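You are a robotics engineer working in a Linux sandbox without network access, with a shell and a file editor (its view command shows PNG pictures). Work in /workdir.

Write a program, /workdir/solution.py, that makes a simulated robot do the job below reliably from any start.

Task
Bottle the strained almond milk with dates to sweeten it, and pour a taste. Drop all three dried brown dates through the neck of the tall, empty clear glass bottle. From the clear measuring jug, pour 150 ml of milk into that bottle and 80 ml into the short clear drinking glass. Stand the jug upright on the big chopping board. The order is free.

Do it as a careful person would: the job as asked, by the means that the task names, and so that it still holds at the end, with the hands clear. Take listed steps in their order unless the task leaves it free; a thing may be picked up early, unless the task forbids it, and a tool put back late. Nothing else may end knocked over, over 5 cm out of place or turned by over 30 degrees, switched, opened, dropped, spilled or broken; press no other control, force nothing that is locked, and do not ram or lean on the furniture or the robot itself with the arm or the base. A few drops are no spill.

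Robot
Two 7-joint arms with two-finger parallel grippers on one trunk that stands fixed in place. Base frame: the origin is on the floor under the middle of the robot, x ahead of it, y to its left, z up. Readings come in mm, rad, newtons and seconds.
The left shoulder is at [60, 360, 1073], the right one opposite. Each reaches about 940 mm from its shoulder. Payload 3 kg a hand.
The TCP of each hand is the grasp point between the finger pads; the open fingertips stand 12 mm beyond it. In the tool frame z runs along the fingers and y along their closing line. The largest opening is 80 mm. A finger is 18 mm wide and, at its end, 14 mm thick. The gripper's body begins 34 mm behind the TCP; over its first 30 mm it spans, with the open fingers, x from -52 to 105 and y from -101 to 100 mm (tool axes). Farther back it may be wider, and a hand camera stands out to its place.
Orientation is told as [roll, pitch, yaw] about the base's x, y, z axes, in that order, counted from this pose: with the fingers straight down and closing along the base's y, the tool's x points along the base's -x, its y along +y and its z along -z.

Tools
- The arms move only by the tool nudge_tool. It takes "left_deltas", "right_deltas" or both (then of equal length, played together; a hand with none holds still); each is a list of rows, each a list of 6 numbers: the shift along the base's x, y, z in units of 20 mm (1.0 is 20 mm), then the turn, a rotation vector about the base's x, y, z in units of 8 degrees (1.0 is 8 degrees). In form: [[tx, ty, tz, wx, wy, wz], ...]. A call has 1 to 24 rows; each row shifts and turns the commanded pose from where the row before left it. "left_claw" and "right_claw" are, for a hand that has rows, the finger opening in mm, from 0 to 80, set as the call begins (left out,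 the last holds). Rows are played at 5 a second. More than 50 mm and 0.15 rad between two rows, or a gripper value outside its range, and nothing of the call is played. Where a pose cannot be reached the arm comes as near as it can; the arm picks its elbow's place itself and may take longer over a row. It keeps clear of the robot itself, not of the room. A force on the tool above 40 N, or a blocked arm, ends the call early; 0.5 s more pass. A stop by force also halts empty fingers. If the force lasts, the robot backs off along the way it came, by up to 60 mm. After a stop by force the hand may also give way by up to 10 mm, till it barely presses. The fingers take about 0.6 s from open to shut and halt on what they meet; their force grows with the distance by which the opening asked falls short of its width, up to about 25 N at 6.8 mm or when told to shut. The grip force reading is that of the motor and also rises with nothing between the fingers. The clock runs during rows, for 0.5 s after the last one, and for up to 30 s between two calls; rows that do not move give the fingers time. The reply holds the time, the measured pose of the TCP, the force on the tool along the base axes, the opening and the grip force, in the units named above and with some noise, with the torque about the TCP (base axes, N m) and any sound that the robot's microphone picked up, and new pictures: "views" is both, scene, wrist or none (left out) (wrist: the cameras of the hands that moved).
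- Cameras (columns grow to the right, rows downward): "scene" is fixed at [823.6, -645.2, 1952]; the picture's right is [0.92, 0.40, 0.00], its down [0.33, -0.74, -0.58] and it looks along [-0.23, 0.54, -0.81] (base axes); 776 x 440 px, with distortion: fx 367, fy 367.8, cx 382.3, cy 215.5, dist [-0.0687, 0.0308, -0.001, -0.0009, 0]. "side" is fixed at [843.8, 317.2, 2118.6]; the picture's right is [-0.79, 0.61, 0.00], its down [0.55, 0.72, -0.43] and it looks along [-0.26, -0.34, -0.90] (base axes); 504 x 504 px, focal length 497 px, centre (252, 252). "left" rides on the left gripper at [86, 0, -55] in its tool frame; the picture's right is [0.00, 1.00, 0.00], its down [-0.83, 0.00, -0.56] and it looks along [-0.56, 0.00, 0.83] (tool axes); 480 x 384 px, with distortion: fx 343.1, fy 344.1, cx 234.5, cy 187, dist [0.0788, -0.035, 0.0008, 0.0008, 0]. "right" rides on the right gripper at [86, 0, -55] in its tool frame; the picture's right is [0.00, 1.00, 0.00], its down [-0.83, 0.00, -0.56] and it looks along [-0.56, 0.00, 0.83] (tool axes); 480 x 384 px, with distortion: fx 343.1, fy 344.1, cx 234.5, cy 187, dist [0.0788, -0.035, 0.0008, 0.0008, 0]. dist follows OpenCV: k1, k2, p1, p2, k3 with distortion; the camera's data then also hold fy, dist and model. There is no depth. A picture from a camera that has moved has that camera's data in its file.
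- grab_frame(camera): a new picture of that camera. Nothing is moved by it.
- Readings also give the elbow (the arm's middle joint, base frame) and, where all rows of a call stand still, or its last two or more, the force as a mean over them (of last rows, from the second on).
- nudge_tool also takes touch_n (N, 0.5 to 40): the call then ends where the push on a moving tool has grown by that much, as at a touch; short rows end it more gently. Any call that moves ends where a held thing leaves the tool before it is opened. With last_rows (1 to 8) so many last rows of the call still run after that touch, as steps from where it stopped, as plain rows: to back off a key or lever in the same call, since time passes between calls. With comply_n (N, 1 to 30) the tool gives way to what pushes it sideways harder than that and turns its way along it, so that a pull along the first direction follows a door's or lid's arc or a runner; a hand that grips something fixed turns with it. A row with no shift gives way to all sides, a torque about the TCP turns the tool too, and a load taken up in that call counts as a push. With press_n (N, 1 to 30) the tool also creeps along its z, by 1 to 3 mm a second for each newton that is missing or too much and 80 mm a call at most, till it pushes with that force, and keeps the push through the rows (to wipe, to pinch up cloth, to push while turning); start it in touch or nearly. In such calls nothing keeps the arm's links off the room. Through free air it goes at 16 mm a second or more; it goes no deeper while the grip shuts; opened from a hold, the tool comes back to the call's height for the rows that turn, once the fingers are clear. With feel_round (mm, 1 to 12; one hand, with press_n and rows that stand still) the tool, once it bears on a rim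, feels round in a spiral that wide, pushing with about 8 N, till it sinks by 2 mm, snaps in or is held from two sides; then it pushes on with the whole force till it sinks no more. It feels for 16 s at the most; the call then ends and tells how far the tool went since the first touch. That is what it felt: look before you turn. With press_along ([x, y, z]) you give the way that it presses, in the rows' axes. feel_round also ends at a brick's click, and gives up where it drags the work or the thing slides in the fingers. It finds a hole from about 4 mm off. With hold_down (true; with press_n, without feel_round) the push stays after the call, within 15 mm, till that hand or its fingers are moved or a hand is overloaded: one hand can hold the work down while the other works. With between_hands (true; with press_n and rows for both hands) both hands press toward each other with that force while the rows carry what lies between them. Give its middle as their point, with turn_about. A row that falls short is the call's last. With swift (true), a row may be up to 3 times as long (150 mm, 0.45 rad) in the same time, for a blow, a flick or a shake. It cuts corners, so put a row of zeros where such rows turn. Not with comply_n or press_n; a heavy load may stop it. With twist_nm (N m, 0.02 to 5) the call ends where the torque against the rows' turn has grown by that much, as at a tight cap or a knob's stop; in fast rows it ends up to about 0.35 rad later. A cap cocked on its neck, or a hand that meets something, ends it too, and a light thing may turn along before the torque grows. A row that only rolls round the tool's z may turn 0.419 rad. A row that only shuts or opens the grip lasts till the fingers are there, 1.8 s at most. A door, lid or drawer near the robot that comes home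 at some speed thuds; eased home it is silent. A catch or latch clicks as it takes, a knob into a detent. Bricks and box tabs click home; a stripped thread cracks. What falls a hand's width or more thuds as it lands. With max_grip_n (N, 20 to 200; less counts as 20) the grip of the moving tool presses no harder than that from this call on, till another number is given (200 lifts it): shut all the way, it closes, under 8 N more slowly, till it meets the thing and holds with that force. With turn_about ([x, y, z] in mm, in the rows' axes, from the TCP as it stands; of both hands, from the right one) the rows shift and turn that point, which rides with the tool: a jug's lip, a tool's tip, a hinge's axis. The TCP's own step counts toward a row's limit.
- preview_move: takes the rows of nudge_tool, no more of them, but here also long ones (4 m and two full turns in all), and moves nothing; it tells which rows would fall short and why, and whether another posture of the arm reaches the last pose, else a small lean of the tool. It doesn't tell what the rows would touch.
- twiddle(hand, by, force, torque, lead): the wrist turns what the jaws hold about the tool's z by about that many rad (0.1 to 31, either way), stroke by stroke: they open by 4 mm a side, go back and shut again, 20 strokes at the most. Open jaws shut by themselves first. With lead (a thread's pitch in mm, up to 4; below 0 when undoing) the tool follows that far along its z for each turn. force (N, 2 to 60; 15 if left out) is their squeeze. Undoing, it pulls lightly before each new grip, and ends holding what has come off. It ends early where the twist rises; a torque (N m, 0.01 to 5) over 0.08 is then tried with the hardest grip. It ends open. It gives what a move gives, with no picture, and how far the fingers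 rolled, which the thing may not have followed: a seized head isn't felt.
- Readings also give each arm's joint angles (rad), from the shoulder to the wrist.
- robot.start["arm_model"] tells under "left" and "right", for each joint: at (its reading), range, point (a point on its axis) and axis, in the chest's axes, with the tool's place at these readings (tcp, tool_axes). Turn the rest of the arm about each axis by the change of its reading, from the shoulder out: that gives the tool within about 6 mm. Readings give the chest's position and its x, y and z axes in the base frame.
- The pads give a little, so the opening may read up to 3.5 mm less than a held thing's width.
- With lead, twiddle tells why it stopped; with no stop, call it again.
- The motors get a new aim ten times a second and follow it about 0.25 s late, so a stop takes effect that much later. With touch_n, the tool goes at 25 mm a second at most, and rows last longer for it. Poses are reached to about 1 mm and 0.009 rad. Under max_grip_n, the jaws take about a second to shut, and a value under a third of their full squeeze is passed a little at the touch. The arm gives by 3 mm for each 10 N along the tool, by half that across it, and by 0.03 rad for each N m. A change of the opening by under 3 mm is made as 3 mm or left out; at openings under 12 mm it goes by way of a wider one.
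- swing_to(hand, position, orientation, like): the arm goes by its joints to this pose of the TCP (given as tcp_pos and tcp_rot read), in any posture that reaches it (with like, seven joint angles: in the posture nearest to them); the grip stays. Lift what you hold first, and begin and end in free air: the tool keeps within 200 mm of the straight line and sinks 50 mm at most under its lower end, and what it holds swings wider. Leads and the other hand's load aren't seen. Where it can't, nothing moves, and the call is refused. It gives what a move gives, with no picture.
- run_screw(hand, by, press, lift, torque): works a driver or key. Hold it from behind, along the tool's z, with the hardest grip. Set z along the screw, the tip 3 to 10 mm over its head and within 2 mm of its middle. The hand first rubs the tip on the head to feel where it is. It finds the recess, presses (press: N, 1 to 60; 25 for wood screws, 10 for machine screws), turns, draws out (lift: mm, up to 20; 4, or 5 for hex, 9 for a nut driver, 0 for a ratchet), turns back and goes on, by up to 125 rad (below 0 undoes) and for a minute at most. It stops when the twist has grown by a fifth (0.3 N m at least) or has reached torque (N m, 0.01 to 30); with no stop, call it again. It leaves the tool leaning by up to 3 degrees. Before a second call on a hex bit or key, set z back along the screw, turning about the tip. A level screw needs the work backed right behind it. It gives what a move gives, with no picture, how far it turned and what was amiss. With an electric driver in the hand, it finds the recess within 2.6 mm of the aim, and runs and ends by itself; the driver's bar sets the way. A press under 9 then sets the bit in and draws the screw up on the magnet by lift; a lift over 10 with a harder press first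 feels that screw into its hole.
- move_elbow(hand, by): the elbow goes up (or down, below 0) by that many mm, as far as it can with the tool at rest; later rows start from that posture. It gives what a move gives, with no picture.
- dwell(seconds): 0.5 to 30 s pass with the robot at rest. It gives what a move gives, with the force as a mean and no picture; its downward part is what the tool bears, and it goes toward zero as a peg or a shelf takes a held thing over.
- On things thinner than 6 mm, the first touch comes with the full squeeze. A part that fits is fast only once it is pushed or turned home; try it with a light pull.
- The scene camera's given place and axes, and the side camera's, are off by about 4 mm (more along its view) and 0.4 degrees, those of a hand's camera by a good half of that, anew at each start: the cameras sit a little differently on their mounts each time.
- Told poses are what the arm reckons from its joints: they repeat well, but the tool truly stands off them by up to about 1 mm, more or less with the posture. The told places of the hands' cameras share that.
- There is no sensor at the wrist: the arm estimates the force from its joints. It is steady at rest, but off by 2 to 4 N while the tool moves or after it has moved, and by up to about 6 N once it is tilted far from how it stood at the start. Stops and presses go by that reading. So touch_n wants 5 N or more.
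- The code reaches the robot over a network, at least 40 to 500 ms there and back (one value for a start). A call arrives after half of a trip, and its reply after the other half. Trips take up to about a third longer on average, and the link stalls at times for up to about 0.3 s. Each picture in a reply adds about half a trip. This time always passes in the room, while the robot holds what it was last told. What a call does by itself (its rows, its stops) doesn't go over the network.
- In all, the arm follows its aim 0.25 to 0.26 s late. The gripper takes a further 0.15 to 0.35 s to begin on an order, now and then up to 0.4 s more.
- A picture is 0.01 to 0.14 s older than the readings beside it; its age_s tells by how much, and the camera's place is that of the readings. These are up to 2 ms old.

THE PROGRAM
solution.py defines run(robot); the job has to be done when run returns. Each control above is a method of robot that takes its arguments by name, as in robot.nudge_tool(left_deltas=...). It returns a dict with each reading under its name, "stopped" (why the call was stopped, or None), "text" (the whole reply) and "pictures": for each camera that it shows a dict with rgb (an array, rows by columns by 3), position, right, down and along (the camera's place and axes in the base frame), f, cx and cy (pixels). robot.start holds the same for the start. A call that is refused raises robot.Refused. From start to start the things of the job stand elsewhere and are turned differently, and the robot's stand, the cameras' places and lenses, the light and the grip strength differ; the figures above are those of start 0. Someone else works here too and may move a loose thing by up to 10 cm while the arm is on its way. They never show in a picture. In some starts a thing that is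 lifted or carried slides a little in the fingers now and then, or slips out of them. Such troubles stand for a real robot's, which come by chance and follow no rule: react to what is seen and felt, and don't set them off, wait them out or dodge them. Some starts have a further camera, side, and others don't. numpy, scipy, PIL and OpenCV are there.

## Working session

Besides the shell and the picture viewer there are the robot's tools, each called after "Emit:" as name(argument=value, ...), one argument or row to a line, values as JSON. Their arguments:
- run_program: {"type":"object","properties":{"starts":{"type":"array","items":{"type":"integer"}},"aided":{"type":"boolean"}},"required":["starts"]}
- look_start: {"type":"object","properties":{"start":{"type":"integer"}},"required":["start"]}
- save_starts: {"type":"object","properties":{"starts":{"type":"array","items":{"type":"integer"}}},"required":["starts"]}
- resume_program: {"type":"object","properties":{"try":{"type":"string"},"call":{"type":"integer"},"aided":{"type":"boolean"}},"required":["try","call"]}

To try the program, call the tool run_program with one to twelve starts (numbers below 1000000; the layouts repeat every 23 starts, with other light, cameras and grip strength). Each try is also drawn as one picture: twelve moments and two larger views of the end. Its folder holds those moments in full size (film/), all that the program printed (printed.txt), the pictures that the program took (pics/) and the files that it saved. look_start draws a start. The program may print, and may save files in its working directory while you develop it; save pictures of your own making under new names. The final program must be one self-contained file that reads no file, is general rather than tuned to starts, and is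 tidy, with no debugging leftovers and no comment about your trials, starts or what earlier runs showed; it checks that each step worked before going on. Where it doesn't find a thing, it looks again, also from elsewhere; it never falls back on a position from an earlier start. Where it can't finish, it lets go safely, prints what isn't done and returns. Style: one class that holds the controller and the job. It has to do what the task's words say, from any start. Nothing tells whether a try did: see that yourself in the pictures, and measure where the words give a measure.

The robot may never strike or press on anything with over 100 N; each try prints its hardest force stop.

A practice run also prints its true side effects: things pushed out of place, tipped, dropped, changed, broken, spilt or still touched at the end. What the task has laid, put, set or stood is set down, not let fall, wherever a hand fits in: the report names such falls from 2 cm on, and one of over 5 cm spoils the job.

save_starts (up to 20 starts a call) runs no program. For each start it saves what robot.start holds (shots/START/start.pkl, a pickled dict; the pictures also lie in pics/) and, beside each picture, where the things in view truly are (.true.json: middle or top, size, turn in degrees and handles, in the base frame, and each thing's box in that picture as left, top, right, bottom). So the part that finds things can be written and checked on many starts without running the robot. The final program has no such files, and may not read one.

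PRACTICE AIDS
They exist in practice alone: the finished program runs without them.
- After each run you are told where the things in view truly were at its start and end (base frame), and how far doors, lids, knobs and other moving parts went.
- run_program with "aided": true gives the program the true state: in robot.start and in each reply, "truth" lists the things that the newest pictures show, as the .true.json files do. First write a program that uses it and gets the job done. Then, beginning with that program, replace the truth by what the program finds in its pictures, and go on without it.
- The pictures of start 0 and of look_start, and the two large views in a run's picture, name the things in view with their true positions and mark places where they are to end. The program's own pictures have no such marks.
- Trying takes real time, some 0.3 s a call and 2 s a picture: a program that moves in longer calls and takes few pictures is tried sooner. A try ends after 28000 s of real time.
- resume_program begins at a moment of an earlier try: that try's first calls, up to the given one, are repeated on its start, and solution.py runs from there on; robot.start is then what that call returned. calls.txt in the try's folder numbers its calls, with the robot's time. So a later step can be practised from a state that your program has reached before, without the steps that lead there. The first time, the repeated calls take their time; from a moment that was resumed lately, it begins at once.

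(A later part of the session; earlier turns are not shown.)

```bash
cd /workdir; wc -l dev/src/*.py dev/hooks/*.py
```

```text
   36 dev/src/a1_head.py
   19 dev/src/a2_const.py
  138 dev/src/b_geom.py
   75 dev/src/c_vision.py
  212 dev/src/d_find.py
  182 dev/src/e_motion.py
   75 dev/src/f_look.py
  101 dev/src/g_dates.py
  241 dev/src/h_jug.py
   38 dev/hooks/exp_date.py
   21 dev/hooks/exp_date2.py
   27 dev/hooks/exp_job.py
   12 dev/hooks/exp_slip.py
   14 dev/hooks/exp_slosh.py
   30 dev/hooks/log.py
   74 dev/hooks/stub.py
 1295 total
```

```bash
cd /workdir/dev; cat src/a1_head.py src/a2_const.py src/b_geom.py src/c_vision.py
```

```text
"""Bottles almond milk with dates, pours a taste and stands the jug on the chopping board.

Lengths are in mm, angles in degrees (joints in rad), volumes in ml. Poses are 4 x 4 matrices in
the base frame, and most helpers take whole stacks of them.
"""
from types import SimpleNamespace

import cv2
import numpy as np
from scipy import ndimage, optimize
from scipy.spatial.transform import Rotation

HANDS = ("left", "right")
OTHER = {"left": "right", "right": "left"}

# Heights of the workplace. Small utensils stay under LOW, everything but the bottle under HIGH.
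TABLE, BOARD, LOW, HIGH = 900.0, 920.0, 968.0, 1075.0

# The jug's frame stands on the middle of its base, with x toward the spout.
SPOUT = np.array([70.0, 0.0, 142.0])
HANDLE = np.array([-69.5, 0.0, 131.0])

# Height that each standing thing rests on, and upright cylinders (radius, height) that enclose it.
FLOOR = {"bottle": BOARD, "glass": TABLE, "jug": TABLE, "funnel": TABLE}
HULL = {
    "bottle": [(45, 190), (35, 210), (25, 236)],
    "glass": [(36, 109)],
    "jug": [(68, 145)],
    "funnel": [(68, 72), (42, 100), (24, 128)],
}

# Balls (x, y, z, radius) in the tool's frame that enclose the hand, its camera and the wrist.
HAND_BALLS = np.array(
    [(0, y, z, 24) for y in (-80, -40, 0, 40, 80) for z in (-57, -92)]
    + [(-38, 0, -70, 22), (89, 0, -60, 21), (52, 0, -88, 18), (0, 0, -140, 62), (0, 0, -210, 62)], float)
FINGER_BALLS = np.array([(0, y, -8, 18) for y in (-42, 0, 42)], float)

DATES = 3
DATE_MIDDLE = 8.0
AMOUNTS = {"bottle": 150.0, "glass": 80.0}
PINCH = np.array([57.2, 0.0, 128.0])
WALL_SLOPE = 4.6
CARRY = 1185.0
FIRST_TILT = 42.0
OVER = 14.0
SHORT = {"bottle": 6.0, "glass": 10.0}
WATCH = {"bottle": (150, (16, 24), (370, 410, 460)), "glass": (90, (23, 30), (340, 390, 450))}
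MAP_ORIGIN, MAP_STEP, MAP_SHAPE = np.array([240.0, -600.0]), 2.0, (450, 600)
PAD = np.array([(10.2, 8.5, 9.3), (10.2, 8.5, -5.3), (-3.5, 8.5, -5.3)])
RINGS = {"bottle": [(38, 2, 28), (24, 218, 14), (24, 230, 18)], "glass": [(31, 1, 16), (34, 109, 32)], "jug": [(50, 3, 12)]}
WALLS = {"bottle": [(43, 8), (43, 130), (39, 150), (29, 175), (30, 200)], "glass": [(31, 6), (35.3, 104)],
         "jug": [(50.3, 8), (59.3, 140)]}
HANDLE_LINE = np.array([(-63, 132), (-80, 133), (-92, 126), (-97, 110), (-97, 80), (-96, 45)], float)
BOARD_SIZE = np.array([440.0, 560.0])
INSIDE = {"bottle": (40.0, 10.0), "glass": (28.5, 10.0)}


# ---------------------------------------------------------------------------------- geometry

def pose(xyz=(0, 0, 0), yaw=0.0, pitch=0.0, roll=0.0):
    """A shift, then turns about z, the new y and the new x."""
    xyz = np.asarray(xyz, float)
    shape = np.broadcast_shapes(xyz.shape[:-1], np.shape(yaw), np.shape(pitch), np.shape(roll))
    angles = np.stack([np.broadcast_to(a, shape) for a in (yaw, pitch, roll)], -1).reshape(-1, 3)
    result = np.zeros(shape + (4, 4))
    result[..., :3, :3] = Rotation.from_euler("ZYX", angles, degrees=True).as_matrix().reshape(shape + (3, 3))
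    result[..., :3, 3] = xyz
    result[..., 3, 3] = 1
    return result


DOWN = np.diag([-1.0, 1, -1, 1])
CAMERA = pose((86, 0, -55), pitch=-34.26)


def tool(xyz, heading, dip, roll=0.0):
    """Fingers pointing along a heading, dip degrees under the level, with the camera below or behind."""
    return pose(xyz, heading, 0, roll) @ pose(pitch=np.asarray(dip) - 90.0) @ DOWN


def viewpoint(target, heading, dip, distance):
    """The tool pose at which the hand's camera faces a target."""
    back = np.multiply.outer(distance, [0, 0, -1.0])
    return tool(target, heading, dip) @ pose(back) @ np.linalg.inv(CAMERA)


def place(frame, points):
    """Points (n, 3) of a frame, or of a stack of frames, in the outer frame."""
    return points @ np.swapaxes(frame[..., :3, :3], -1, -2) + frame[..., None, :3, 3]


def shifted(frame, shift):
    """The same orientation, moved along the base axes."""
    return pose(shift) @ frame


def along(heading, length=1.0, z=0.0):
    """A vector with the given level length and height."""
    angle = np.radians(heading)
    return np.stack(np.broadcast_arrays(length * np.cos(angle), length * np.sin(angle), z), -1).astype(float)


def bearing(vector):
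    return np.degrees(np.arctan2(vector[..., 1], vector[..., 0]))


def wrap(angle):
    return (angle + 180.0) % 360.0 - 180.0


def grid(*axes):
    """Every combination of the values, as one flat array for each argument."""
    return [a.ravel() for a in np.meshgrid(*[np.asarray(a, float) for a in axes], indexing="ij")]


def difference(start, end):
    """The shift and the rotation vector (rad) that lead from one pose to another."""
    turn = end[..., :3, :3] @ np.swapaxes(start[..., :3, :3], -1, -2)
    vector = Rotation.from_matrix(turn.reshape(-1, 3, 3)).as_rotvec().reshape(turn.shape[:-1])
    return end[..., :3, 3] - start[..., :3, 3], vector


def angles_of(frame):
    """Roll, pitch and yaw (rad) of a pose."""
    yaw = np.arctan2(frame[1, 0], frame[0, 0])
    rest = pose(yaw=-np.degrees(yaw)) @ frame
    return np.array([np.arctan2(-rest[1, 2], rest[1, 1]), np.arctan2(-rest[2, 0], rest[0, 0]), yaw])


def between(keys, count):
    """Straight steps through key values (..., key, value), count of them from each key to the next."""
    share = (np.arange(1, count + 1) / count)[:, None]
    steps = keys[..., :-1, None, :] + share * np.diff(keys, axis=-2)[..., None, :]
    return np.concatenate([keys[..., :1, :], steps.reshape(keys.shape[:-2] + (-1, keys.shape[-1]))], -2)


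def jug_poses(keys):
    """Jug poses from rows of: the spout's x, y and z, the heading and the tilt."""
    return pose(keys[..., :3], keys[..., 3], keys[..., 4]) @ pose(-SPOUT)


JUG_SKIN = np.vstack([along(np.arange(0, 360, 30), 48 + z / 12, z) for z in (0, 48, 96, 144)]
                     + [SPOUT, (-101, 0, 30), (-101, 0, 85)])


def arm_of(start, hand):
    """The joints of one arm as screw axes in the base frame."""
    model, chest = start["arm_model"][hand], np.array(start["chest position"])
    axes = np.array(model["axis"]) / np.linalg.norm(model["axis"], axis=1, keepdims=True)
    tcp = pose(chest + model["tcp"])
    tcp[:3, :3] = Rotation.from_matrix(np.transpose(model["tool_axes"])).as_matrix()
    low, high = np.transpose(model["range"])
    return SimpleNamespace(at=np.array(model["at"]), low=low, high=high, points=chest + model["point"], axes=axes,
                           cross=np.cross(np.eye(3), axes[:, None]), tcp=tcp, shoulder=chest + model["point"][1])


def forward(arm, joints):
    """The tool's pose, and a point on and the direction of each joint's axis."""
    shape = joints.shape[:-1]
    turn, shift = np.broadcast_to(np.eye(3), shape + (3, 3)), np.zeros(shape + (3,))
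    points, axes = [], []
    for i, cross in enumerate(arm.cross):
        points.append(turn @ arm.points[i] + shift)
        axes.append(turn @ arm.axes[i])
        angle = (joints[..., i] - arm.at[i])[..., None, None]
        turn = turn @ (np.eye(3) + np.sin(angle) * cross + (1 - np.cos(angle)) * (cross @ cross))
        shift = points[-1] - turn @ arm.points[i]
    frame = pose(shift)
    frame[..., :3, :3] = turn
    return frame @ arm.tcp, np.stack(points, -2), np.stack(axes, -2)


def inverse(arm, target, joints, rounds):
    """Damped least squares from the given joints; also tells which targets were reached."""
    for _ in range(rounds):
        frame, points, axes = forward(arm, joints)
        shift, turn = difference(frame, target)
        error = np.concatenate([shift / 300, turn], -1)
        jacobian = np.concatenate([np.cross(axes, frame[:, None, :3, 3] - points) / 300, axes], -1)
        normal = np.swapaxes(jacobian, 1, 2) @ jacobian + 0.002 * np.eye(6)
        step = (jacobian @ np.linalg.solve(normal, error[..., None]))[..., 0]
        step /= np.maximum(1, np.abs(step).max(1, keepdims=True) / 0.6)
        joints = np.clip(joints + step, arm.low + 0.06, arm.high - 0.06)
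    return joints, np.linalg.norm(error, axis=1) < 0.008


def arm_balls(arm, joints, carried):
    """Centres and radii of balls that enclose the arm (the first seven) and the hand's balls."""
    frame, points, _ = forward(arm, joints)
    shoulder, upper, elbow, wrist = (points[..., i, :] for i in (1, 2, 3, 4))
    links = [0.4 * shoulder + 0.6 * upper, upper] + [elbow + s * (wrist - elbow) for s in (0, 0.25, 0.5, 0.75, 1)]
    centres = np.concatenate([np.stack(links, -2), place(frame, carried[:, :3])], -2)
    return centres, np.r_[65, 70, 75, 65, 65, 80, 80, carried[:, 3]]


# ---------------------------------------------------------------------------------- pictures

def view_of(picture, mount=(0, 0, 0)):
    """A picture with its camera, which sits off its told place by mount (in its own axes).

    Its edges tell, for each pixel, the doubled direction of the gradient and how clear that is.
    """
    axes = np.array([picture["right"], picture["down"], picture["along"]], float)
    image = np.asarray(picture["rgb"], np.float32)[..., :3]
    smooth = cv2.GaussianBlur(np.sqrt(image + 25), (0, 0), 0.7)
    across, down = (cv2.Sobel(smooth, -1, *order) for order in ((1, 0), (0, 1)))
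    tensor = np.dstack([(across ** 2 - down ** 2).sum(2), 2 * (across * down).sum(2), (across ** 2 + down ** 2).sum(2)])
    tensor = cv2.GaussianBlur(tensor, (0, 0), 0.9)
    edges = tensor[..., :2] / (tensor[..., 2:] + 4 * np.percentile(tensor[..., 2], 35) + 0.15)
    return SimpleNamespace(image=image, edges={0: edges}, axes=axes, eye=picture["position"] + np.dot(mount, axes),
                           focal=(picture["f"], picture.get("fy", picture["f"])),
                           centre=(picture["cx"], picture["cy"]), dist=picture.get("dist", [0] * 5))


def project(view, points):
    """The pixels (column, row) of points; what is behind the camera lands outside the picture."""
    x, y, z = np.moveaxis(((points - view.eye) @ view.axes.T).astype(np.float32), -1, 0)
    z = np.maximum(z, 1e-3)
    x, y = np.clip(x / z, -9, 9), np.clip(y / z, -9, 9)
    k1, k2, p1, p2, k3 = map(float, view.dist)
    square = np.minimum(x * x + y * y, 1.6)
    gain = 1 + square * (k1 + square * (k2 + square * k3)) + 2 * (p1 * y + p2 * x)
    return ((x * gain + p2 * square) * float(view.focal[0]) + float(view.centre[0]),
            (y * gain + p1 * square) * float(view.focal[1]) + float(view.centre[1]))


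def sample(view, points, image=None):
    """What a picture shows at a table (rows, columns, 3) of points; zero outside it."""
    return cv2.remap(view.image if image is None else image, *project(view, points), cv2.INTER_LINEAR)


def edge_match(view, points, tangents, blur=0):
    """For a table of points, how well the picture's edges run along the tangents, from -1 to 1."""
    if blur not in view.edges:
        view.edges[blur] = cv2.GaussianBlur(view.edges[0], (0, 0), blur)
    (column, row), (column2, row2) = project(view, points), project(view, points + tangents)
    dx, dy = column2 - column, row2 - row
    edges = cv2.remap(view.edges[blur], column, row, cv2.INTER_LINEAR)
    return (edges[..., 0] * (dy * dy - dx * dx) - 2 * edges[..., 1] * dx * dy) / (dx * dx + dy * dy + 1e-6)


def climb(score, start, steps, rounds=5):
    """The values near start with the highest score, by ever finer grids; and that score."""
    best, steps = np.array(start, float), np.array(steps, float)
    offsets = np.transpose(grid(*[[0, -1, 1, -2, 2]] * len(best)))
    for _ in range(rounds):
        trials = best + offsets * steps
        scores = score(trials)
        best, steps = trials[scores.argmax()], steps / 2
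    return best, scores.max()


def mount_of(view, hand_pose, width):
    """Where a hand's camera truly sits, from the lines at which the dark pads meet the light fingers."""
    share = np.linspace(0.1, 0.9, 12)[:, None]
    line = np.vstack([PAD[1] + share * (end - PAD[1]) for end in (PAD[0], PAD[2])]) + (0, width / 2, 0)
    light = cv2.GaussianBlur(np.log(view.image.mean(2) + 15), (0, 0), 1.0)

    def contrast(mounts, reach):
        total = 0
        for side in (1, -1):
            for step in (1, -1):
                points = place(hand_pose, (line + (0, step * reach, 0)) * (1, side, 1))
                total = total + step * sample(view, points - (mounts @ view.axes)[:, None], light)
        return np.minimum(total, 1.6).mean(1) if reach > 0.5 else total.mean(1)

    trials = np.transpose(grid(*[np.arange(-7, 7.1, 1.0)] * 2, np.arange(-10, 10.1, 2.0)))
    return climb(lambda mounts: contrast(mounts, 0.35), trials[contrast(trials, 0.9).argmax()], (0.5, 0.5, 1))
```

```bash
cd /workdir/dev; cat src/d_find.py
```

```text
# ---------------------------------------------------------------------------------- finding things

def lines_of(name, plain):
    """Points and tangents of a vessel's fixed edges; a plain jug has neither spout nor handle."""
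    curves = [along(np.linspace(0, 360, count + 1), radius, z) for radius, z, count in RINGS[name]]
    if name == "jug":
        angles = np.linspace(25, 335, 41) if plain else np.r_[-180:-36:8, -36:36:4, 36:181:8]
        lip = np.exp(-(wrap(angles) / 15.5) ** 2) * (not plain)
        curves.append(along(angles, 58.7 + 11 * lip, 144 - 2 * lip))
        curves += [np.insert(between(HANDLE_LINE, 3), 1, y, 1) for y in (-10, 10) if not plain]
    middles = [(curve[1:] + curve[:-1]) / 2 for curve in curves]
    tangents = np.vstack([np.diff(curve, axis=0) for curve in curves])
    for ring, (_, _, count) in zip(middles, RINGS[name]):
        ring[:, :2] /= np.cos(np.pi / count)
    return np.vstack(middles), tangents / np.linalg.norm(tangents, axis=1, keepdims=True)


def outline(name, frames, eye, plain=False):
    """The edges that a vessel shows to an eye, for each of its poses: points, and tangents."""
    radius, z = between(np.array(WALLS[name], float), 16 // (len(WALLS[name]) - 1)).T
    slope = np.tile(np.gradient(radius, z), 2)
    radius, z, side = np.tile(radius, 2), np.tile(z, 2), np.repeat([1, -1], len(z))
    local = ((eye - frames[:, None, :3, 3]) @ frames[:, :3, :3])[:, 0]
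    cosine = (radius + slope * (local[:, 2:] - z)) / np.linalg.norm(local[:, :2], axis=1, keepdims=True)
    angle = bearing(local)[:, None] + side * np.degrees(np.arccos(np.clip(cosine, -1, 1)))
    flanks = along(angle, radius, z), along(angle, slope, 1) * (np.abs(cosine) < 1)[..., None]
    points, tangents = (np.concatenate([np.broadcast_to(fixed, (len(frames),) + fixed.shape), flank], 1)
                        for fixed, flank in zip(lines_of(name, plain), flanks))
    return place(frames, points), tangents @ np.swapaxes(frames[:, :3, :3], 1, 2)


def likeness(view, name, frames, blur=0, plain=False):
    """How well a picture shows the vessel at each of the poses."""
    return np.concatenate([edge_match(view, *outline(name, part, view.eye, plain), blur).mean(1)
                           for part in np.array_split(frames, len(frames) // 1500 + 1)])


def shows(view, points, margin=0):
    """Which of the points lie inside the picture."""
    column, row = project(view, points)
    return (np.abs(column / view.image.shape[1] - 0.5) < 0.5 - margin) & (np.abs(row / view.image.shape[0] - 0.5) < 0.5 - margin)


def peaks(values, places, apart, count):
    """The indices of the highest values whose places lie apart from each other."""
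    values, chosen = values.astype(float), []
    while len(chosen) < count and np.isfinite(values).any():
        chosen.append(values.argmax())
        values[np.linalg.norm(places - places[chosen[-1]], axis=1) < apart] = -np.inf
    return chosen


def find_vessel(views, name, spots, heading=None):
    """The best fit of an upright vessel near any of the spots: its foot, its heading and its likeness in each view."""
    def total(frames, blur, plain):
        return sum(np.maximum(likeness(view, name, frames, blur, plain), 0) ** 2 for view in views)

    fits = []
    for spot in spots[peaks(total(pose(spots), 2, True), spots, 14, 6)]:
        def frames(rows):
            return pose(np.c_[rows[:, :2], np.full(len(rows), spot[2])], rows[:, 2] if rows.shape[1] > 2 else 0)
        fits.append(climb(lambda rows: total(frames(rows), 0, True), spot[:2], (2.5, 2.5), 4) + (spot[2],))
    xy, _, z = max(fits, key=lambda fit: fit[1])
    foot = np.r_[xy, z]
    if name == "jug":
        headings = np.arange(-180, 180, 3.0)
        values = total(pose(foot, headings), 1, False)
        if heading is not None:
            values *= 1 + 0.06 * (np.abs(wrap(headings - heading)) < 20)
        (foot[0], foot[1], heading), _ = climb(lambda rows: total(pose(np.c_[rows[:, :2], 0 * rows[:, 2] + z], rows[:, 2]), 0, False),
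                                               np.r_[xy, headings[values.argmax()]], (1, 1, 2), 4)
    return foot, heading, [likeness(view, name, pose(foot, heading or 0)[None])[0] for view in views]


def map_points(height):
    """The cells of the worktop's map, at a height."""
    x, y = (origin + MAP_STEP * np.arange(count) for origin, count in zip(MAP_ORIGIN, MAP_SHAPE))
    return np.dstack(np.broadcast_arrays(x[:, None], y, height))


def wooden(view):
    """For each cell of the map: 1 where the picture shows the board's light orange wood, -1 where it doesn't."""
    cells = map_points(BOARD)
    red, green, blue = np.moveaxis(cv2.GaussianBlur(sample(view, cells), (0, 0), 1) + 4, -1, 0)
    wood = (red > 1.45 * blue) & (red > 1.15 * green) & (red < 1.9 * green) & (red > 0.42 * np.percentile(view.image[..., 0], 97))
    return np.where(wood, 1.0, -1.0) * shows(view, cells, 0.01)


def find_board(views):
    """The pose of the board's top, and the share of it that looks like its wood."""
    votes = np.clip(sum(np.maximum(wooden(view), -0.5) for view in views), -1, 1).astype(np.float32)
    x, y = grid(*[np.linspace(-0.5, 0.5, 9)] * 2)
    border = np.maximum(np.abs(x), np.abs(y)) == 0.5

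    def score(rows, margin):
        inner, outer = (np.c_[np.c_[x, y] * (BOARD_SIZE + extra), 0 * x] for extra in (-2 * margin, 2 * margin))
        cells = (place(pose(np.c_[rows[:, :2], 0 * rows[:, 0]], rows[:, 2]), np.vstack([inner, outer[border]]))[..., :2]
                 - MAP_ORIGIN) / MAP_STEP
        values = cv2.remap(cv2.GaussianBlur(votes, (0, 0), margin / 3), cells[..., ::-1].astype(np.float32), None, cv2.INTER_LINEAR)
        return values[:, :len(x)].mean(1) - 0.4 * values[:, len(x):].mean(1)

    trials = np.transpose(grid(np.arange(450, 950, 25), np.arange(-400, 400, 25), np.arange(0, 180, 6)))
    rough, _ = climb(lambda rows: score(rows, 20), trials[score(trials, 25).argmax()], (12, 12, 3), 2)
    (bx, by, yaw), quality = climb(lambda rows: score(rows, 7), rough, (6, 6, 1.5), 3)
    return pose((bx, by, BOARD), yaw), quality


def find_funnel(views):
    """The foot of the blue funnel, or None."""
    spots = map_points(TABLE)[::3, ::3].reshape(-1, 3)
    body = np.vstack([along(np.arange(0, 360, 45), radius, z) for radius, z in ((56, 6), (36, 35), (12, 65))])
    votes = 0
    for view in views:
        red, green, blue = np.moveaxis(view.image + 6, -1, 0)
        mask = ((blue > 1.35 * red) & (blue > 1.15 * green) & (blue > 40)).astype(np.float32)
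        votes = votes + sample(view, spots[:, None] + body, mask).mean(1) ** 2
    return spots[votes > 0.95 * votes.max()].mean(0) if votes.max() > 0.6 else None


def date_like(colour, step):
    """For each cell of a level picture, how much darker and redder than its ground it is; shadows are olive."""
    red, green, blue = np.moveaxis(np.log(colour + 8), -1, 0)
    size = int(34 / step) | 1
    ground = cv2.morphologyEx(cv2.blur(red, (size // 6,) * 2), cv2.MORPH_CLOSE, np.ones((size, size), np.uint8))
    olive = cv2.GaussianBlur(2 * green - red - blue, (0, 0), 0.7 / step)
    weight = np.exp(8 * np.minimum(red - ground, 0))
    usual = cv2.blur(olive * weight, (2 * size,) * 2) / cv2.blur(weight, (2 * size,) * 2)
    return np.clip((ground - red - 0.2) / 0.3, 0, 1) * np.clip((usual - olive + 0.04) / 0.2, 0, 1)


def find_dates(view, middle, reach, step):
    """Dates that lie level with a point and within reach of it, as rows of x, y, z, heading and misfit."""
    offsets = np.arange(-reach, reach, step)
    cells = middle + np.dstack(np.broadcast_arrays(offsets[:, None], offsets, 0.0))
    inside = shows(view, cells, 0.01)
    evidence = date_like(cv2.GaussianBlur(sample(view, cells), (0, 0), 0.7 / step), step)
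    found = []
    for least in (0.3, 0.5, 0.7):
        mask = cv2.morphologyEx((evidence > least).astype(np.uint8), cv2.MORPH_OPEN, np.ones((3, 3), np.uint8))
        for contour in cv2.findContours(mask, cv2.RETR_EXTERNAL, cv2.CHAIN_APPROX_NONE)[0]:
            hull = cv2.convexHull(contour)
            moments = cv2.moments(hull)
            if not 330 < moments["m00"] * step ** 2 < 1150 or not inside[contour[:, 0, 1], contour[:, 0, 0]].all():
                continue
            centre = middle + np.array([moments["m01"], moments["m10"], 0]) / moments["m00"] * step - (reach, reach, 0)
            spread = np.array([[moments["mu02"], moments["mu11"]], [moments["mu11"], moments["mu20"]]]) / moments["m00"]
            slant = (centre - view.eye)[:2] / (view.eye[2] - centre[2]) * DATE_MIDDLE
            values, vectors = np.linalg.eigh(4 * spread * step ** 2 - np.outer(slant, slant))
            width, length = 2 * np.sqrt(np.maximum(values, 1)) + step
            blob = cv2.fillConvexPoly(np.zeros(mask.shape, np.uint8), hull, 1)
            near, far = (cv2.dilate(blob, np.ones((int(gap / step) | 1,) * 2, np.uint8)) for gap in (7, 20))
            misfit = (((length - 39) / 5) ** 2 + ((width - 19) / 3.5) ** 2 + ((1 - mask[blob > 0].mean()) / 0.2) ** 2
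                      + (evidence[far > near].mean() / 0.1) ** 2)
            found.append(np.r_[centre, bearing(vectors[:, 1]), misfit])
    found = np.reshape(found, (-1, 5))
    found = found[found[:, 4] < 7]
    return found[peaks(-found[:, 4], found[:, :2], 14, 9)]


def slid(rows):
    """The jug's pose in its former frame after it has slid forward and upward and turned in the fingers."""
    return pose(HANDLE + np.insert(rows[:, :2], 1, 0, 1), pitch=rows[:, 2]) @ pose(-HANDLE)


def find_held_jug(views, jug):
    """The change of pose (see slid) that fits the pictures of the held jug best, and its likeness."""
    def score(rows, blur=0):
        return (sum(likeness(view, "jug", jug @ slid(rows), blur) for view in views)
                - 0.0012 * (rows[:, :2] ** 2).sum(1) - 0.0002 * rows[:, 2] ** 2)

    trials = np.transpose(grid([0, -3, 3], [0, -3, 3], np.arange(-16, 16.1, 1.0)))
    return climb(score, trials[score(trials, 1).argmax()], (1, 1, 0.5), 3)


# ---------------------------------------------------------------------------------- measuring milk

HEIGHTS = np.arange(-2, 75, 0.25)


def walls_of(view, name, foot):
    """The log colours of a vessel's near and far wall, by HEIGHTS and in 15 upright strips."""
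    angles = bearing(view.eye - foot) + np.linspace(-55, 55, 75)
    walls = [np.log(sample(view, foot + along(angles + turn, INSIDE[name][0], HEIGHTS[:, None])) + 8) for turn in (0, 180)]
    return np.reshape(walls, (2, len(HEIGHTS), 15, 5, 3)).mean(3)


def milk_depth(walls, empty, name, most):
    """How deep the milk stands: from the dark edge under it to the first edge above, which may be wavy."""
    rise, rise_empty = (4 * ndimage.gaussian_filter1d(np.median(w[0].mean(2), 1), 3, order=1) for w in (walls, empty))
    gained = (rise - np.maximum(rise_empty, 0)) * (np.abs(HEIGHTS - INSIDE[name][1]) < 4.5)
    if gained.max() < 0.045:
        return 0.0
    weights = np.maximum(rise / rise[gained.argmax()] - 0.6, 0) * (np.abs(HEIGHTS - HEIGHTS[gained.argmax()]) < 2.5)
    floor = np.average(HEIGHTS, weights=weights)
    change = 4 * ndimage.gaussian_filter(walls, (0, 4, 0.9, 0), order=(0, 1, 0, 0))
    grey = change.mean(3, keepdims=True)
    strength = np.sqrt(grey[..., 0] ** 2 + 8 * ((change - grey) ** 2).mean(3))
    span = (HEIGHTS > floor + 2) & (HEIGHTS < floor + max(most, 8))
    near, far = (strength / (strength + 0.015))[:, span]
    near *= np.maximum.accumulate(np.diff(near, axis=0, prepend=1) > 0)
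    below = np.maximum.accumulate(np.vstack([np.zeros((16, 15)), near]))[:len(near)]
    gain = near - 0.6 * below + 0.5 * ndimage.maximum_filter1d(np.median(far, 1), 17)[:, None]
    bend = 0.05 * np.abs(np.subtract.outer(HEIGHTS[span], HEIGHTS[span])) ** 1.3
    totals = [gain[:, 0]]
    for strip in gain.T[1:]:
        totals.append(strip + (totals[-1] - bend).max(1))
    line = [totals[-1].argmax()]
    for total in totals[-2::-1]:
        line.append((total - bend[line[-1]]).argmax())
    return HEIGHTS[span][line].mean() - floor
```

```bash
cd /workdir/dev; cat src/e_motion.py src/f_look.py src/g_dates.py
```

```text
class Job:
    """Drives both arms and does the job."""

    def __init__(self, robot):
        self.robot = robot
        self.state = robot.start
        self.random = np.random.default_rng(0)
        self.arms = {hand: arm_of(robot.start, hand) for hand in HANDS}
        self.aim = {hand: self.tcp(hand) for hand in HANDS}
        self.home = {hand: self.joints(hand) for hand in HANDS}
        self.mount = {hand: np.zeros(3) for hand in HANDS}
        self.things = {}
        self.jug_heading = 0.0
        self.free_board = None
        self.dates = []
        self.holder = None
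        self.grip = None
        self.dry_tilt = FIRST_TILT
        self.dropped = 0
        self.poured = {}
        self.stood = False

    # ------------------------------------------------------------------------------ readings

    def tcp(self, hand):
        roll, pitch, yaw = np.degrees(self.state[hand + "_tcp_rot"])
        return pose(self.state[hand + "_tcp_pos"], yaw, pitch, roll) @ DOWN

    def joints(self, hand):
        return np.array(self.state[hand + "_joint angles"])

    def width(self, hand):
        return self.state[hand + "_width"]

    # ------------------------------------------------------------------------------ planning

    def carried(self, hand, fingers=True):
        """Balls in the tool's frame around the hand and what it holds."""
        balls = [HAND_BALLS] + [FINGER_BALLS] * fingers
        if hand == self.holder:
            points = place(np.linalg.inv(self.grip), JUG_SKIN)
            balls.append(np.c_[points, np.zeros(len(points))])
        return np.vstack(balls)

    def gap_to_arm(self, hand, centres, radii, joints):
        """Room between the balls and the other arm, as it would stand at the given joints."""
        others, sizes = arm_balls(self.arms[OTHER[hand]], joints, self.carried(OTHER[hand]))
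        square = (centres ** 2).sum(-1)[..., None] - 2 * centres @ others.T + (others ** 2).sum(-1)
        return (np.sqrt(np.maximum(square, 0)) - sizes - radii[:, None]).min((-1, -2))

    def room(self, hand, joints, floor=HIGH, ignore=(), fingers=True, other=True):
        """The least distance of the arm at these joints from anything that it might hit."""
        centres, radii = arm_balls(self.arms[hand], joints, self.carried(hand, fingers))
        bottom = centres[..., 2] - radii
        gaps = [bottom[..., 2:7].min(-1) - max(floor, LOW + 50), bottom[..., 7:].min(-1) - floor,
                (centres[..., 7:, 0] - radii[7:]).min(-1) - self.arms[hand].shoulder[0] - 90]
        for name, thing in self.things.items():
            if name not in ignore and not (name == "jug" and self.holder):
                apart = np.linalg.norm(centres[..., :2] - thing[:2], axis=-1)
                for radius, height in HULL[name]:
                    gap = np.hypot(np.maximum(apart - radius, 0), np.maximum(centres[..., 2] - thing[2] - height, 0))
                    gaps.append((gap - radii).min(-1))
        if other:
            gaps.append(self.gap_to_arm(hand, centres, radii, self.joints(OTHER[hand])) - 15)
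        return np.min(gaps, 0)

    def postures(self, hand, targets, tries):
        """Joints with a raised elbow that reach the targets, and the target that each belongs to."""
        arm = self.arms[hand]
        index = np.repeat(np.arange(len(targets)), tries)
        seeds = [0, 0.2, 0, 1.7, 0, 1.4, 0] + self.random.normal(size=(len(index), 7)) * [.4, .3, .4, .3, .7, .4, 0]
        seeds[:, 0] += arm.axes[0, 2] * np.radians(bearing(targets[index, :3, 3] - arm.shoulder))
        seeds[:, 6] = self.random.uniform(arm.low[6] + 0.5, arm.high[6] - 0.5, len(index))
        seeds[::tries] = self.joints(hand)
        joints, reached = inverse(arm, targets[index], seeds, 22)
        return index[reached], joints[reached]

    def plan(self, hand, paths, costs=0.0, tries=0, least=4.0, **scene):
        """Ranks paths (path, step, 4, 4) of the tool: a list of (cost, index, joints at each step).

        With tries, the arm may begin in any posture; without, it begins as it stands.
        """
        arm = self.arms[hand]
        if tries:
            index, joints = self.postures(hand, paths[:, 0], tries)
        else:
            index, joints = np.arange(len(paths)), np.tile(self.joints(hand), (len(paths), 1))
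            least = min(least, self.room(hand, self.joints(hand), **scene) - 1)
        track = np.zeros((len(index), 0, 7))
        for step in range(paths.shape[1]):
            if len(index):
                joints, good = inverse(arm, paths[index, step], joints, 6)
                good &= joints[:, 3] > 0.62
                track = np.concatenate([track, joints[:, None]], 1)[good]
                index, joints = index[good], joints[good]
        if not len(index):
            return []
        room = np.concatenate([self.room(hand, part, **scene) for part in np.array_split(track, len(track) // 50 + 1)])
        limit = np.minimum(track - arm.low, arm.high - track).min((1, 2))
        cost = (np.broadcast_to(costs, len(paths))[index]
                + 4 * np.maximum(0.45 - limit, 0)
                + 3 * np.maximum(1.0 - track[..., 3].min(1), 0) + 0.8 * np.maximum(1.7 - track[..., 3].min(1), 0)
                + 2 * np.maximum(0.5 - track[..., 5].min(1), 0)
                + 0.3 * np.abs(track[..., 2]).max(1)
                + 0.3 * np.abs(np.diff(track, axis=1)).max(2).sum(1)
                + 0.15 * np.abs(track[:, 0] - self.joints(hand)).max(1)
                + np.maximum(1 - room / 35, 0).mean(1) * 3 + np.maximum(1 - room.min(1) / 20, 0) * 2)
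        return [(cost[i], index[i], track[i]) for i in np.argsort(cost) if room[i].min() >= least]

    def route(self, hand, goal):
        """Joint postures that lead to the goal through free air, or None."""
        arm, start = self.arms[hand], self.joints(hand)
        needed = min(20.0, self.room(hand, np.array([start, goal])).min() - 2)
        if self.room(hand, between(np.array([start, goal]), 30)).min() >= needed:
            return np.array([start, goal])
        for spread in (0.4, 0.8):
            middles = np.repeat([(start + goal) / 2, self.home[hand]], 60, 0)
            vias = np.clip(middles + self.random.normal(size=middles.shape) * spread, arm.low + 0.3, arm.high - 0.3)
            keys = np.stack(np.broadcast_arrays(start, vias, goal), 1)
            for key in keys[np.argsort(np.linalg.norm(np.diff(keys, axis=1), axis=2).sum(1))]:
                if key[1, 3] > 0.7 and self.room(hand, between(key, 24)).min() >= needed:
                    return key
        return None

    # ------------------------------------------------------------------------------ moving

    def arrived(self, hand, target):
        """Whether the last call ran to its end and left the hand at the target."""
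        shift, turn = difference(self.tcp(hand), target)
        done = not self.state["stopped"] and np.linalg.norm(shift) < 5 and np.linalg.norm(turn) < 0.04
        self.aim[hand] = target if done else self.tcp(hand)
        return done

    def follow(self, hand, poses, speed=150.0, spin=35.0, **options):
        """Leads the tool through the poses at no more than speed mm and spin degrees a second."""
        poses = np.concatenate([[self.aim[hand]], np.reshape(poses, (-1, 4, 4))])
        rows = []
        for shift, turn in zip(*difference(poses[:-1], poses[1:])):
            seconds = max(np.linalg.norm(shift) / speed, np.degrees(np.linalg.norm(turn)) / spin)
            count = int(np.ceil(5 * seconds - 1e-3))
            rows += [(np.r_[shift / 20, np.degrees(turn) / 8] / max(count, 1)).tolist()] * count
        for first in range(0, len(rows), 24):
            part = np.array(rows[first:first + 24])
            target = shifted(self.aim[hand], 20 * part[:, :3].sum(0))
            for turn in Rotation.from_rotvec(8 * part[:, 3:], degrees=True).as_matrix():
                target[:3, :3] = turn @ target[:3, :3]
            self.state = self.robot.nudge_tool(**{hand + "_deltas": part.tolist()}, **options)
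            if not self.arrived(hand, target):
                return False
        return True

    def fingers(self, hand, opening, **options):
        self.state = self.robot.nudge_tool(**{hand + "_deltas": [[0] * 6] * 6, hand + "_claw": opening}, **options)
        return self.width(hand)

    def swing(self, hand, goal, target=None):
        """Takes the arm by its joints to a posture, and there to the target pose if one is given."""
        keys = self.route(hand, goal)
        if keys is None:
            return False
        stops = [q for a, b in zip(keys, keys[1:])
                 for q in between(np.array([a, b]), int(np.abs(b - a).max() / 1.6) + 1)[1:]]
        for joints in stops:
            frame = target if joints is stops[-1] and target is not None else forward(self.arms[hand], joints)[0]
            angles = angles_of(frame @ DOWN)
            try:
                self.state = self.robot.swing_to(hand=hand, position=frame[:3, 3].tolist(),
                                                 orientation=angles.tolist(), like=joints.tolist())
            except self.robot.Refused:
                return False
            if not self.arrived(hand, frame):
                return False
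        return True

    def enter(self, hand, paths, ranking):
        """Swings to the beginning of the best path that the arm can get to; returns its index."""
        for _, index, track in ranking[:6]:
            if self.swing(hand, track[0], paths[index, 0]):
                return index
        return None

    # ------------------------------------------------------------------------------ looking

    def photo(self, hand):
        return view_of(self.robot.grab_frame(camera=hand)["pictures"][hand], self.mount[hand])

    def retire(self, hand):
        """Takes an empty hand up and out of the other's way."""
        arm = self.arms[hand]
        side = np.sign(arm.shoulder[1])
        rest = tool((400, 380 * side, 1330), 0, 90)[None, None]
        if np.linalg.norm(self.tcp(hand)[:3, 3] - rest[0, 0, :3, 3]) > 10:
            self.rise(hand)
            self.enter(hand, rest, self.plan(hand, rest, tries=20))

    def rise(self, hand):
        """Lifts a hand that is down among the things, as straight up as the arm allows."""
        lack = HIGH + 45 - self.aim[hand][2, 3]
        if lack > 15 or self.room(hand, self.joints(hand)) < 5:
            inward, extra = grid([0, 30, 60, 100], [0, 40, 90])
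            toward = bearing(self.arms[hand].shoulder - self.aim[hand][:3, 3])
            ends = shifted(self.aim[hand], along(toward, inward, max(lack, 10) + extra))
            for _, index, track in self.plan(hand, ends[:, None], inward / 100 + extra / 100, least=-50)[:1]:
                self.follow(hand, ends[index], speed=80)

    def hidden(self, eyes, target, name):
        """Whether some other tall thing stands between each of the eyes and the target."""
        points = target + np.linspace(0, 1, 30)[:, None, None] * (eyes - target)
        blocked = np.zeros(len(eyes), bool)
        for other, thing in self.things.items():
            if other != name and not (other == "jug" and self.holder):
                apart = np.linalg.norm(points[..., :2] - thing[:2], axis=-1)
                for radius, height in HULL[other]:
                    blocked |= ((apart < radius + 30) & (points[..., 2] < thing[2] + height + 15)).any(0)
        return blocked

    def viewpoints(self, hand, target, dips, distances, name, headings, costs, **scene):
        """Poses from which a hand's camera faces a point, and their ranking; the first values are preferred."""
        heading, dip, distance = grid(headings, dips, distances)
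        paths = viewpoint(target, heading, dip, distance)[:, None]
        foot = self.things.get(name, np.asarray(target, float))
        cost = (np.repeat(costs, len(dips) * len(distances))
                + np.abs(dip - dips[0]) / 25 + np.abs(distance - distances[0]) / 120
                + 3 * self.hidden((paths[:, 0] @ CAMERA)[:, :3, 3], foot, name))
        return paths, self.plan(hand, paths, cost, tries=4, least=15, **scene)

    def look_from(self, hand, paths, ranking):
        """A picture from the best of the viewpoints, or None where the arm gets to none of them."""
        self.rise(hand)
        if self.enter(hand, paths, ranking) is None:
            return None
        if self.width(hand) < 75:
            self.fingers(hand, 80)
        return self.photo(hand)

    def look_at(self, hand, target, dips, distances, name=None, aside=0.0):
        """A picture of a point from the hand's own side, or from so many degrees round from there."""
        turns = np.arange(-90, 91, 15)
        headings = bearing(target - self.arms[hand].shoulder) + aside + turns
        return self.look_from(hand, *self.viewpoints(hand, target, dips, distances, name, headings, np.abs(turns) / 40))

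    def make_way(self, hand, busy):
        """Retires a hand that is in the way of the other arm's coming postures."""
        if self.gap_along(hand, self.joints(hand), busy) < 30:
            self.retire(hand)

    def gap_along(self, hand, joints, busy):
        """Room between this arm at the joints and the other arm at all of its busy postures."""
        centres, radii = arm_balls(self.arms[OTHER[hand]], busy, self.carried(OTHER[hand]))
        return self.gap_to_arm(OTHER[hand], centres, radii, joints).min()

    def nearest_hands(self, point):
        """The empty hands, the one with the nearer shoulder first."""
        return sorted((hand for hand in HANDS if hand != self.holder),
                      key=lambda hand: np.linalg.norm(self.arms[hand].shoulder - point))

    # ------------------------------------------------------------------------------ the dates

    def date_paths(self, hand, date, grips):
        """Ways down to a date (x, y, z, heading), for grips given as rows of turn, dip and roll."""
        grasp = tool(date[:3], date[3] + grips[:, 0], grips[:, 1], grips[:, 2])
        corners = np.array([(x, y, 12.0) for x in (-9, 9) for y in (-27, 27)])
        sunk = date[2] - DATE_MIDDLE + 1.5 - place(grasp, corners)[..., 2].min(1)
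        grasp = grasp @ pose(np.multiply.outer(sunk / grasp[:, 2, 2], [0, 0, 1.0]))
        close = grasp @ pose((0, 0, -45))
        top = shifted(close, along(bearing(self.arms[hand].shoulder - date[:3]), 45, 0))
        top[:, 2, 3] = HIGH + 45
        return np.stack([top, shifted(close, (top - close)[:, :3, 3] / 2), close, grasp], 1)

    def pick_date(self, date):
        """Takes a date with a light grip. Returns the hand and the date's pose in the tool's frame."""
        grips = np.transpose(grid([0, 180, -25, 25, 155, 205], [60, 75, 90, 105, 120], [-12, -6, 0, 6, 12]))
        costs = np.abs(wrap(2 * grips[:, 0])) / 25 + np.abs(grips[:, 1] - 90) / 20 + np.abs(grips[:, 2]) / 7
        for hand in self.nearest_hands((date[:3] + self.things["bottle"]) / 2):
            self.rise(hand)
            paths = self.date_paths(hand, date, grips)
            ranking = self.plan(hand, paths, costs, tries=4, floor=date[2], fingers=False, other=False)
            if ranking:
                self.make_way(OTHER[hand], ranking[0][2])
            index = self.enter(hand, paths, ranking)
            if index is not None:
                break
        else:
            return None
        path = paths[index]
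        for steps in (slice(1, 3), slice(2, 4)):
            seen = self.find_date_near(self.photo(hand), date)
            if seen is None or np.linalg.norm(seen[:2] - date[:2]) > 15 or abs(seen[3] - date[3]) > 25:
                return None
            date, path = seen, self.date_paths(hand, seen, grips[[index]])[0]
            touch = {"touch_n": 10} if steps.stop == 4 else {}
            if not self.follow(hand, path[steps], **{hand + "_claw": 34}, **touch):
                self.follow(hand, self.aim[hand] @ pose((0, 0, -45)))
                return None
        for opening in (15, 12):
            self.fingers(hand, opening, max_grip_n=20)
            if self.holds_date(hand):
                held = np.linalg.inv(self.aim[hand]) @ pose(date[:3], date[3] + grips[index, 0])
                if self.follow(hand, path[2::-1], speed=80) and self.holds_date(hand):
                    return hand, held
                break
        if not self.holds_date(hand):
            self.fingers(hand, 34)
        return None

    def holds_date(self, hand):
        return self.state[hand + "_finger_force"] > 1.2 and self.width(hand) > 10

    def drop_paths(self, held):
        """Ways that stand a held date on end with its tip in the bottle's mouth, and their costs."""
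        heading, dip = grid(np.arange(0, 360, 20), [15, 25, 35, 45, 135, 145, 155, 165, 175])
        ends = tool((0, 0, 0), heading, dip)
        middle, axis = (ends @ held)[:, :3, 3], (ends @ held)[:, :3, 0]
        slant = np.degrees(np.arccos(np.minimum(np.abs(axis[:, 2]), 1)))
        ends[:, :2, 3] = self.things["bottle"][:2] - (middle - 7 * axis * np.sign(axis[:, 2:]))[:, :2]
        corners = np.array([(x, 0, z) for x in (-9.0, 9.0) for z in (-20, 12)])
        ends[:, 2, 3] = self.mouth("bottle")[2] + 4 - place(ends, corners)[..., 2].min(1)
        return np.stack([shifted(ends, (0, 0, 45)), ends], 1)[slant < 27], slant[slant < 27] / 12

    def drop_date(self, hand, held):
        """Lets the held date fall into the bottle while the other hand watches."""
        watcher = OTHER[hand]
        outward = -np.sign(self.arms[watcher].shoulder[1])
        for aside in (25, 25, 55, 0, 25):
            view = self.look_at(watcher, self.things["bottle"] + (0, 0, 130), (42, 32, 22), (340, 400, 470), "bottle",
                                aside * outward)
            if not self.confirm("bottle", view):
                continue
            paths, costs = self.drop_paths(held)
            index = self.enter(hand, paths, self.plan(hand, paths, costs, tries=4, fingers=False, least=2))
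            if not self.holds_date(hand):
                return False
            if index is None:
                continue
            planned = self.things["bottle"]
            inside = self.follow(hand, paths[index, 1], touch_n=8)
            before = self.photo(watcher)
            inside = inside and self.confirm("bottle", before) and np.linalg.norm(self.things["bottle"] - planned) < 4
            if inside:
                self.fingers(hand, 34)
            self.follow(hand, paths[index, 0])
            if inside:
                return self.date_arrived(before, self.photo(watcher))
        return False

    def bottle_dates(self):
        for _ in range(10):
            if self.dropped == DATES:
                break
            self.update_dates()
            if not self.dates:
                break
            self.dates.append(self.dates.pop(0))
            picked = self.pick_date(self.dates[-1])
            if picked and self.drop_date(*picked):
                self.dropped += 1
```

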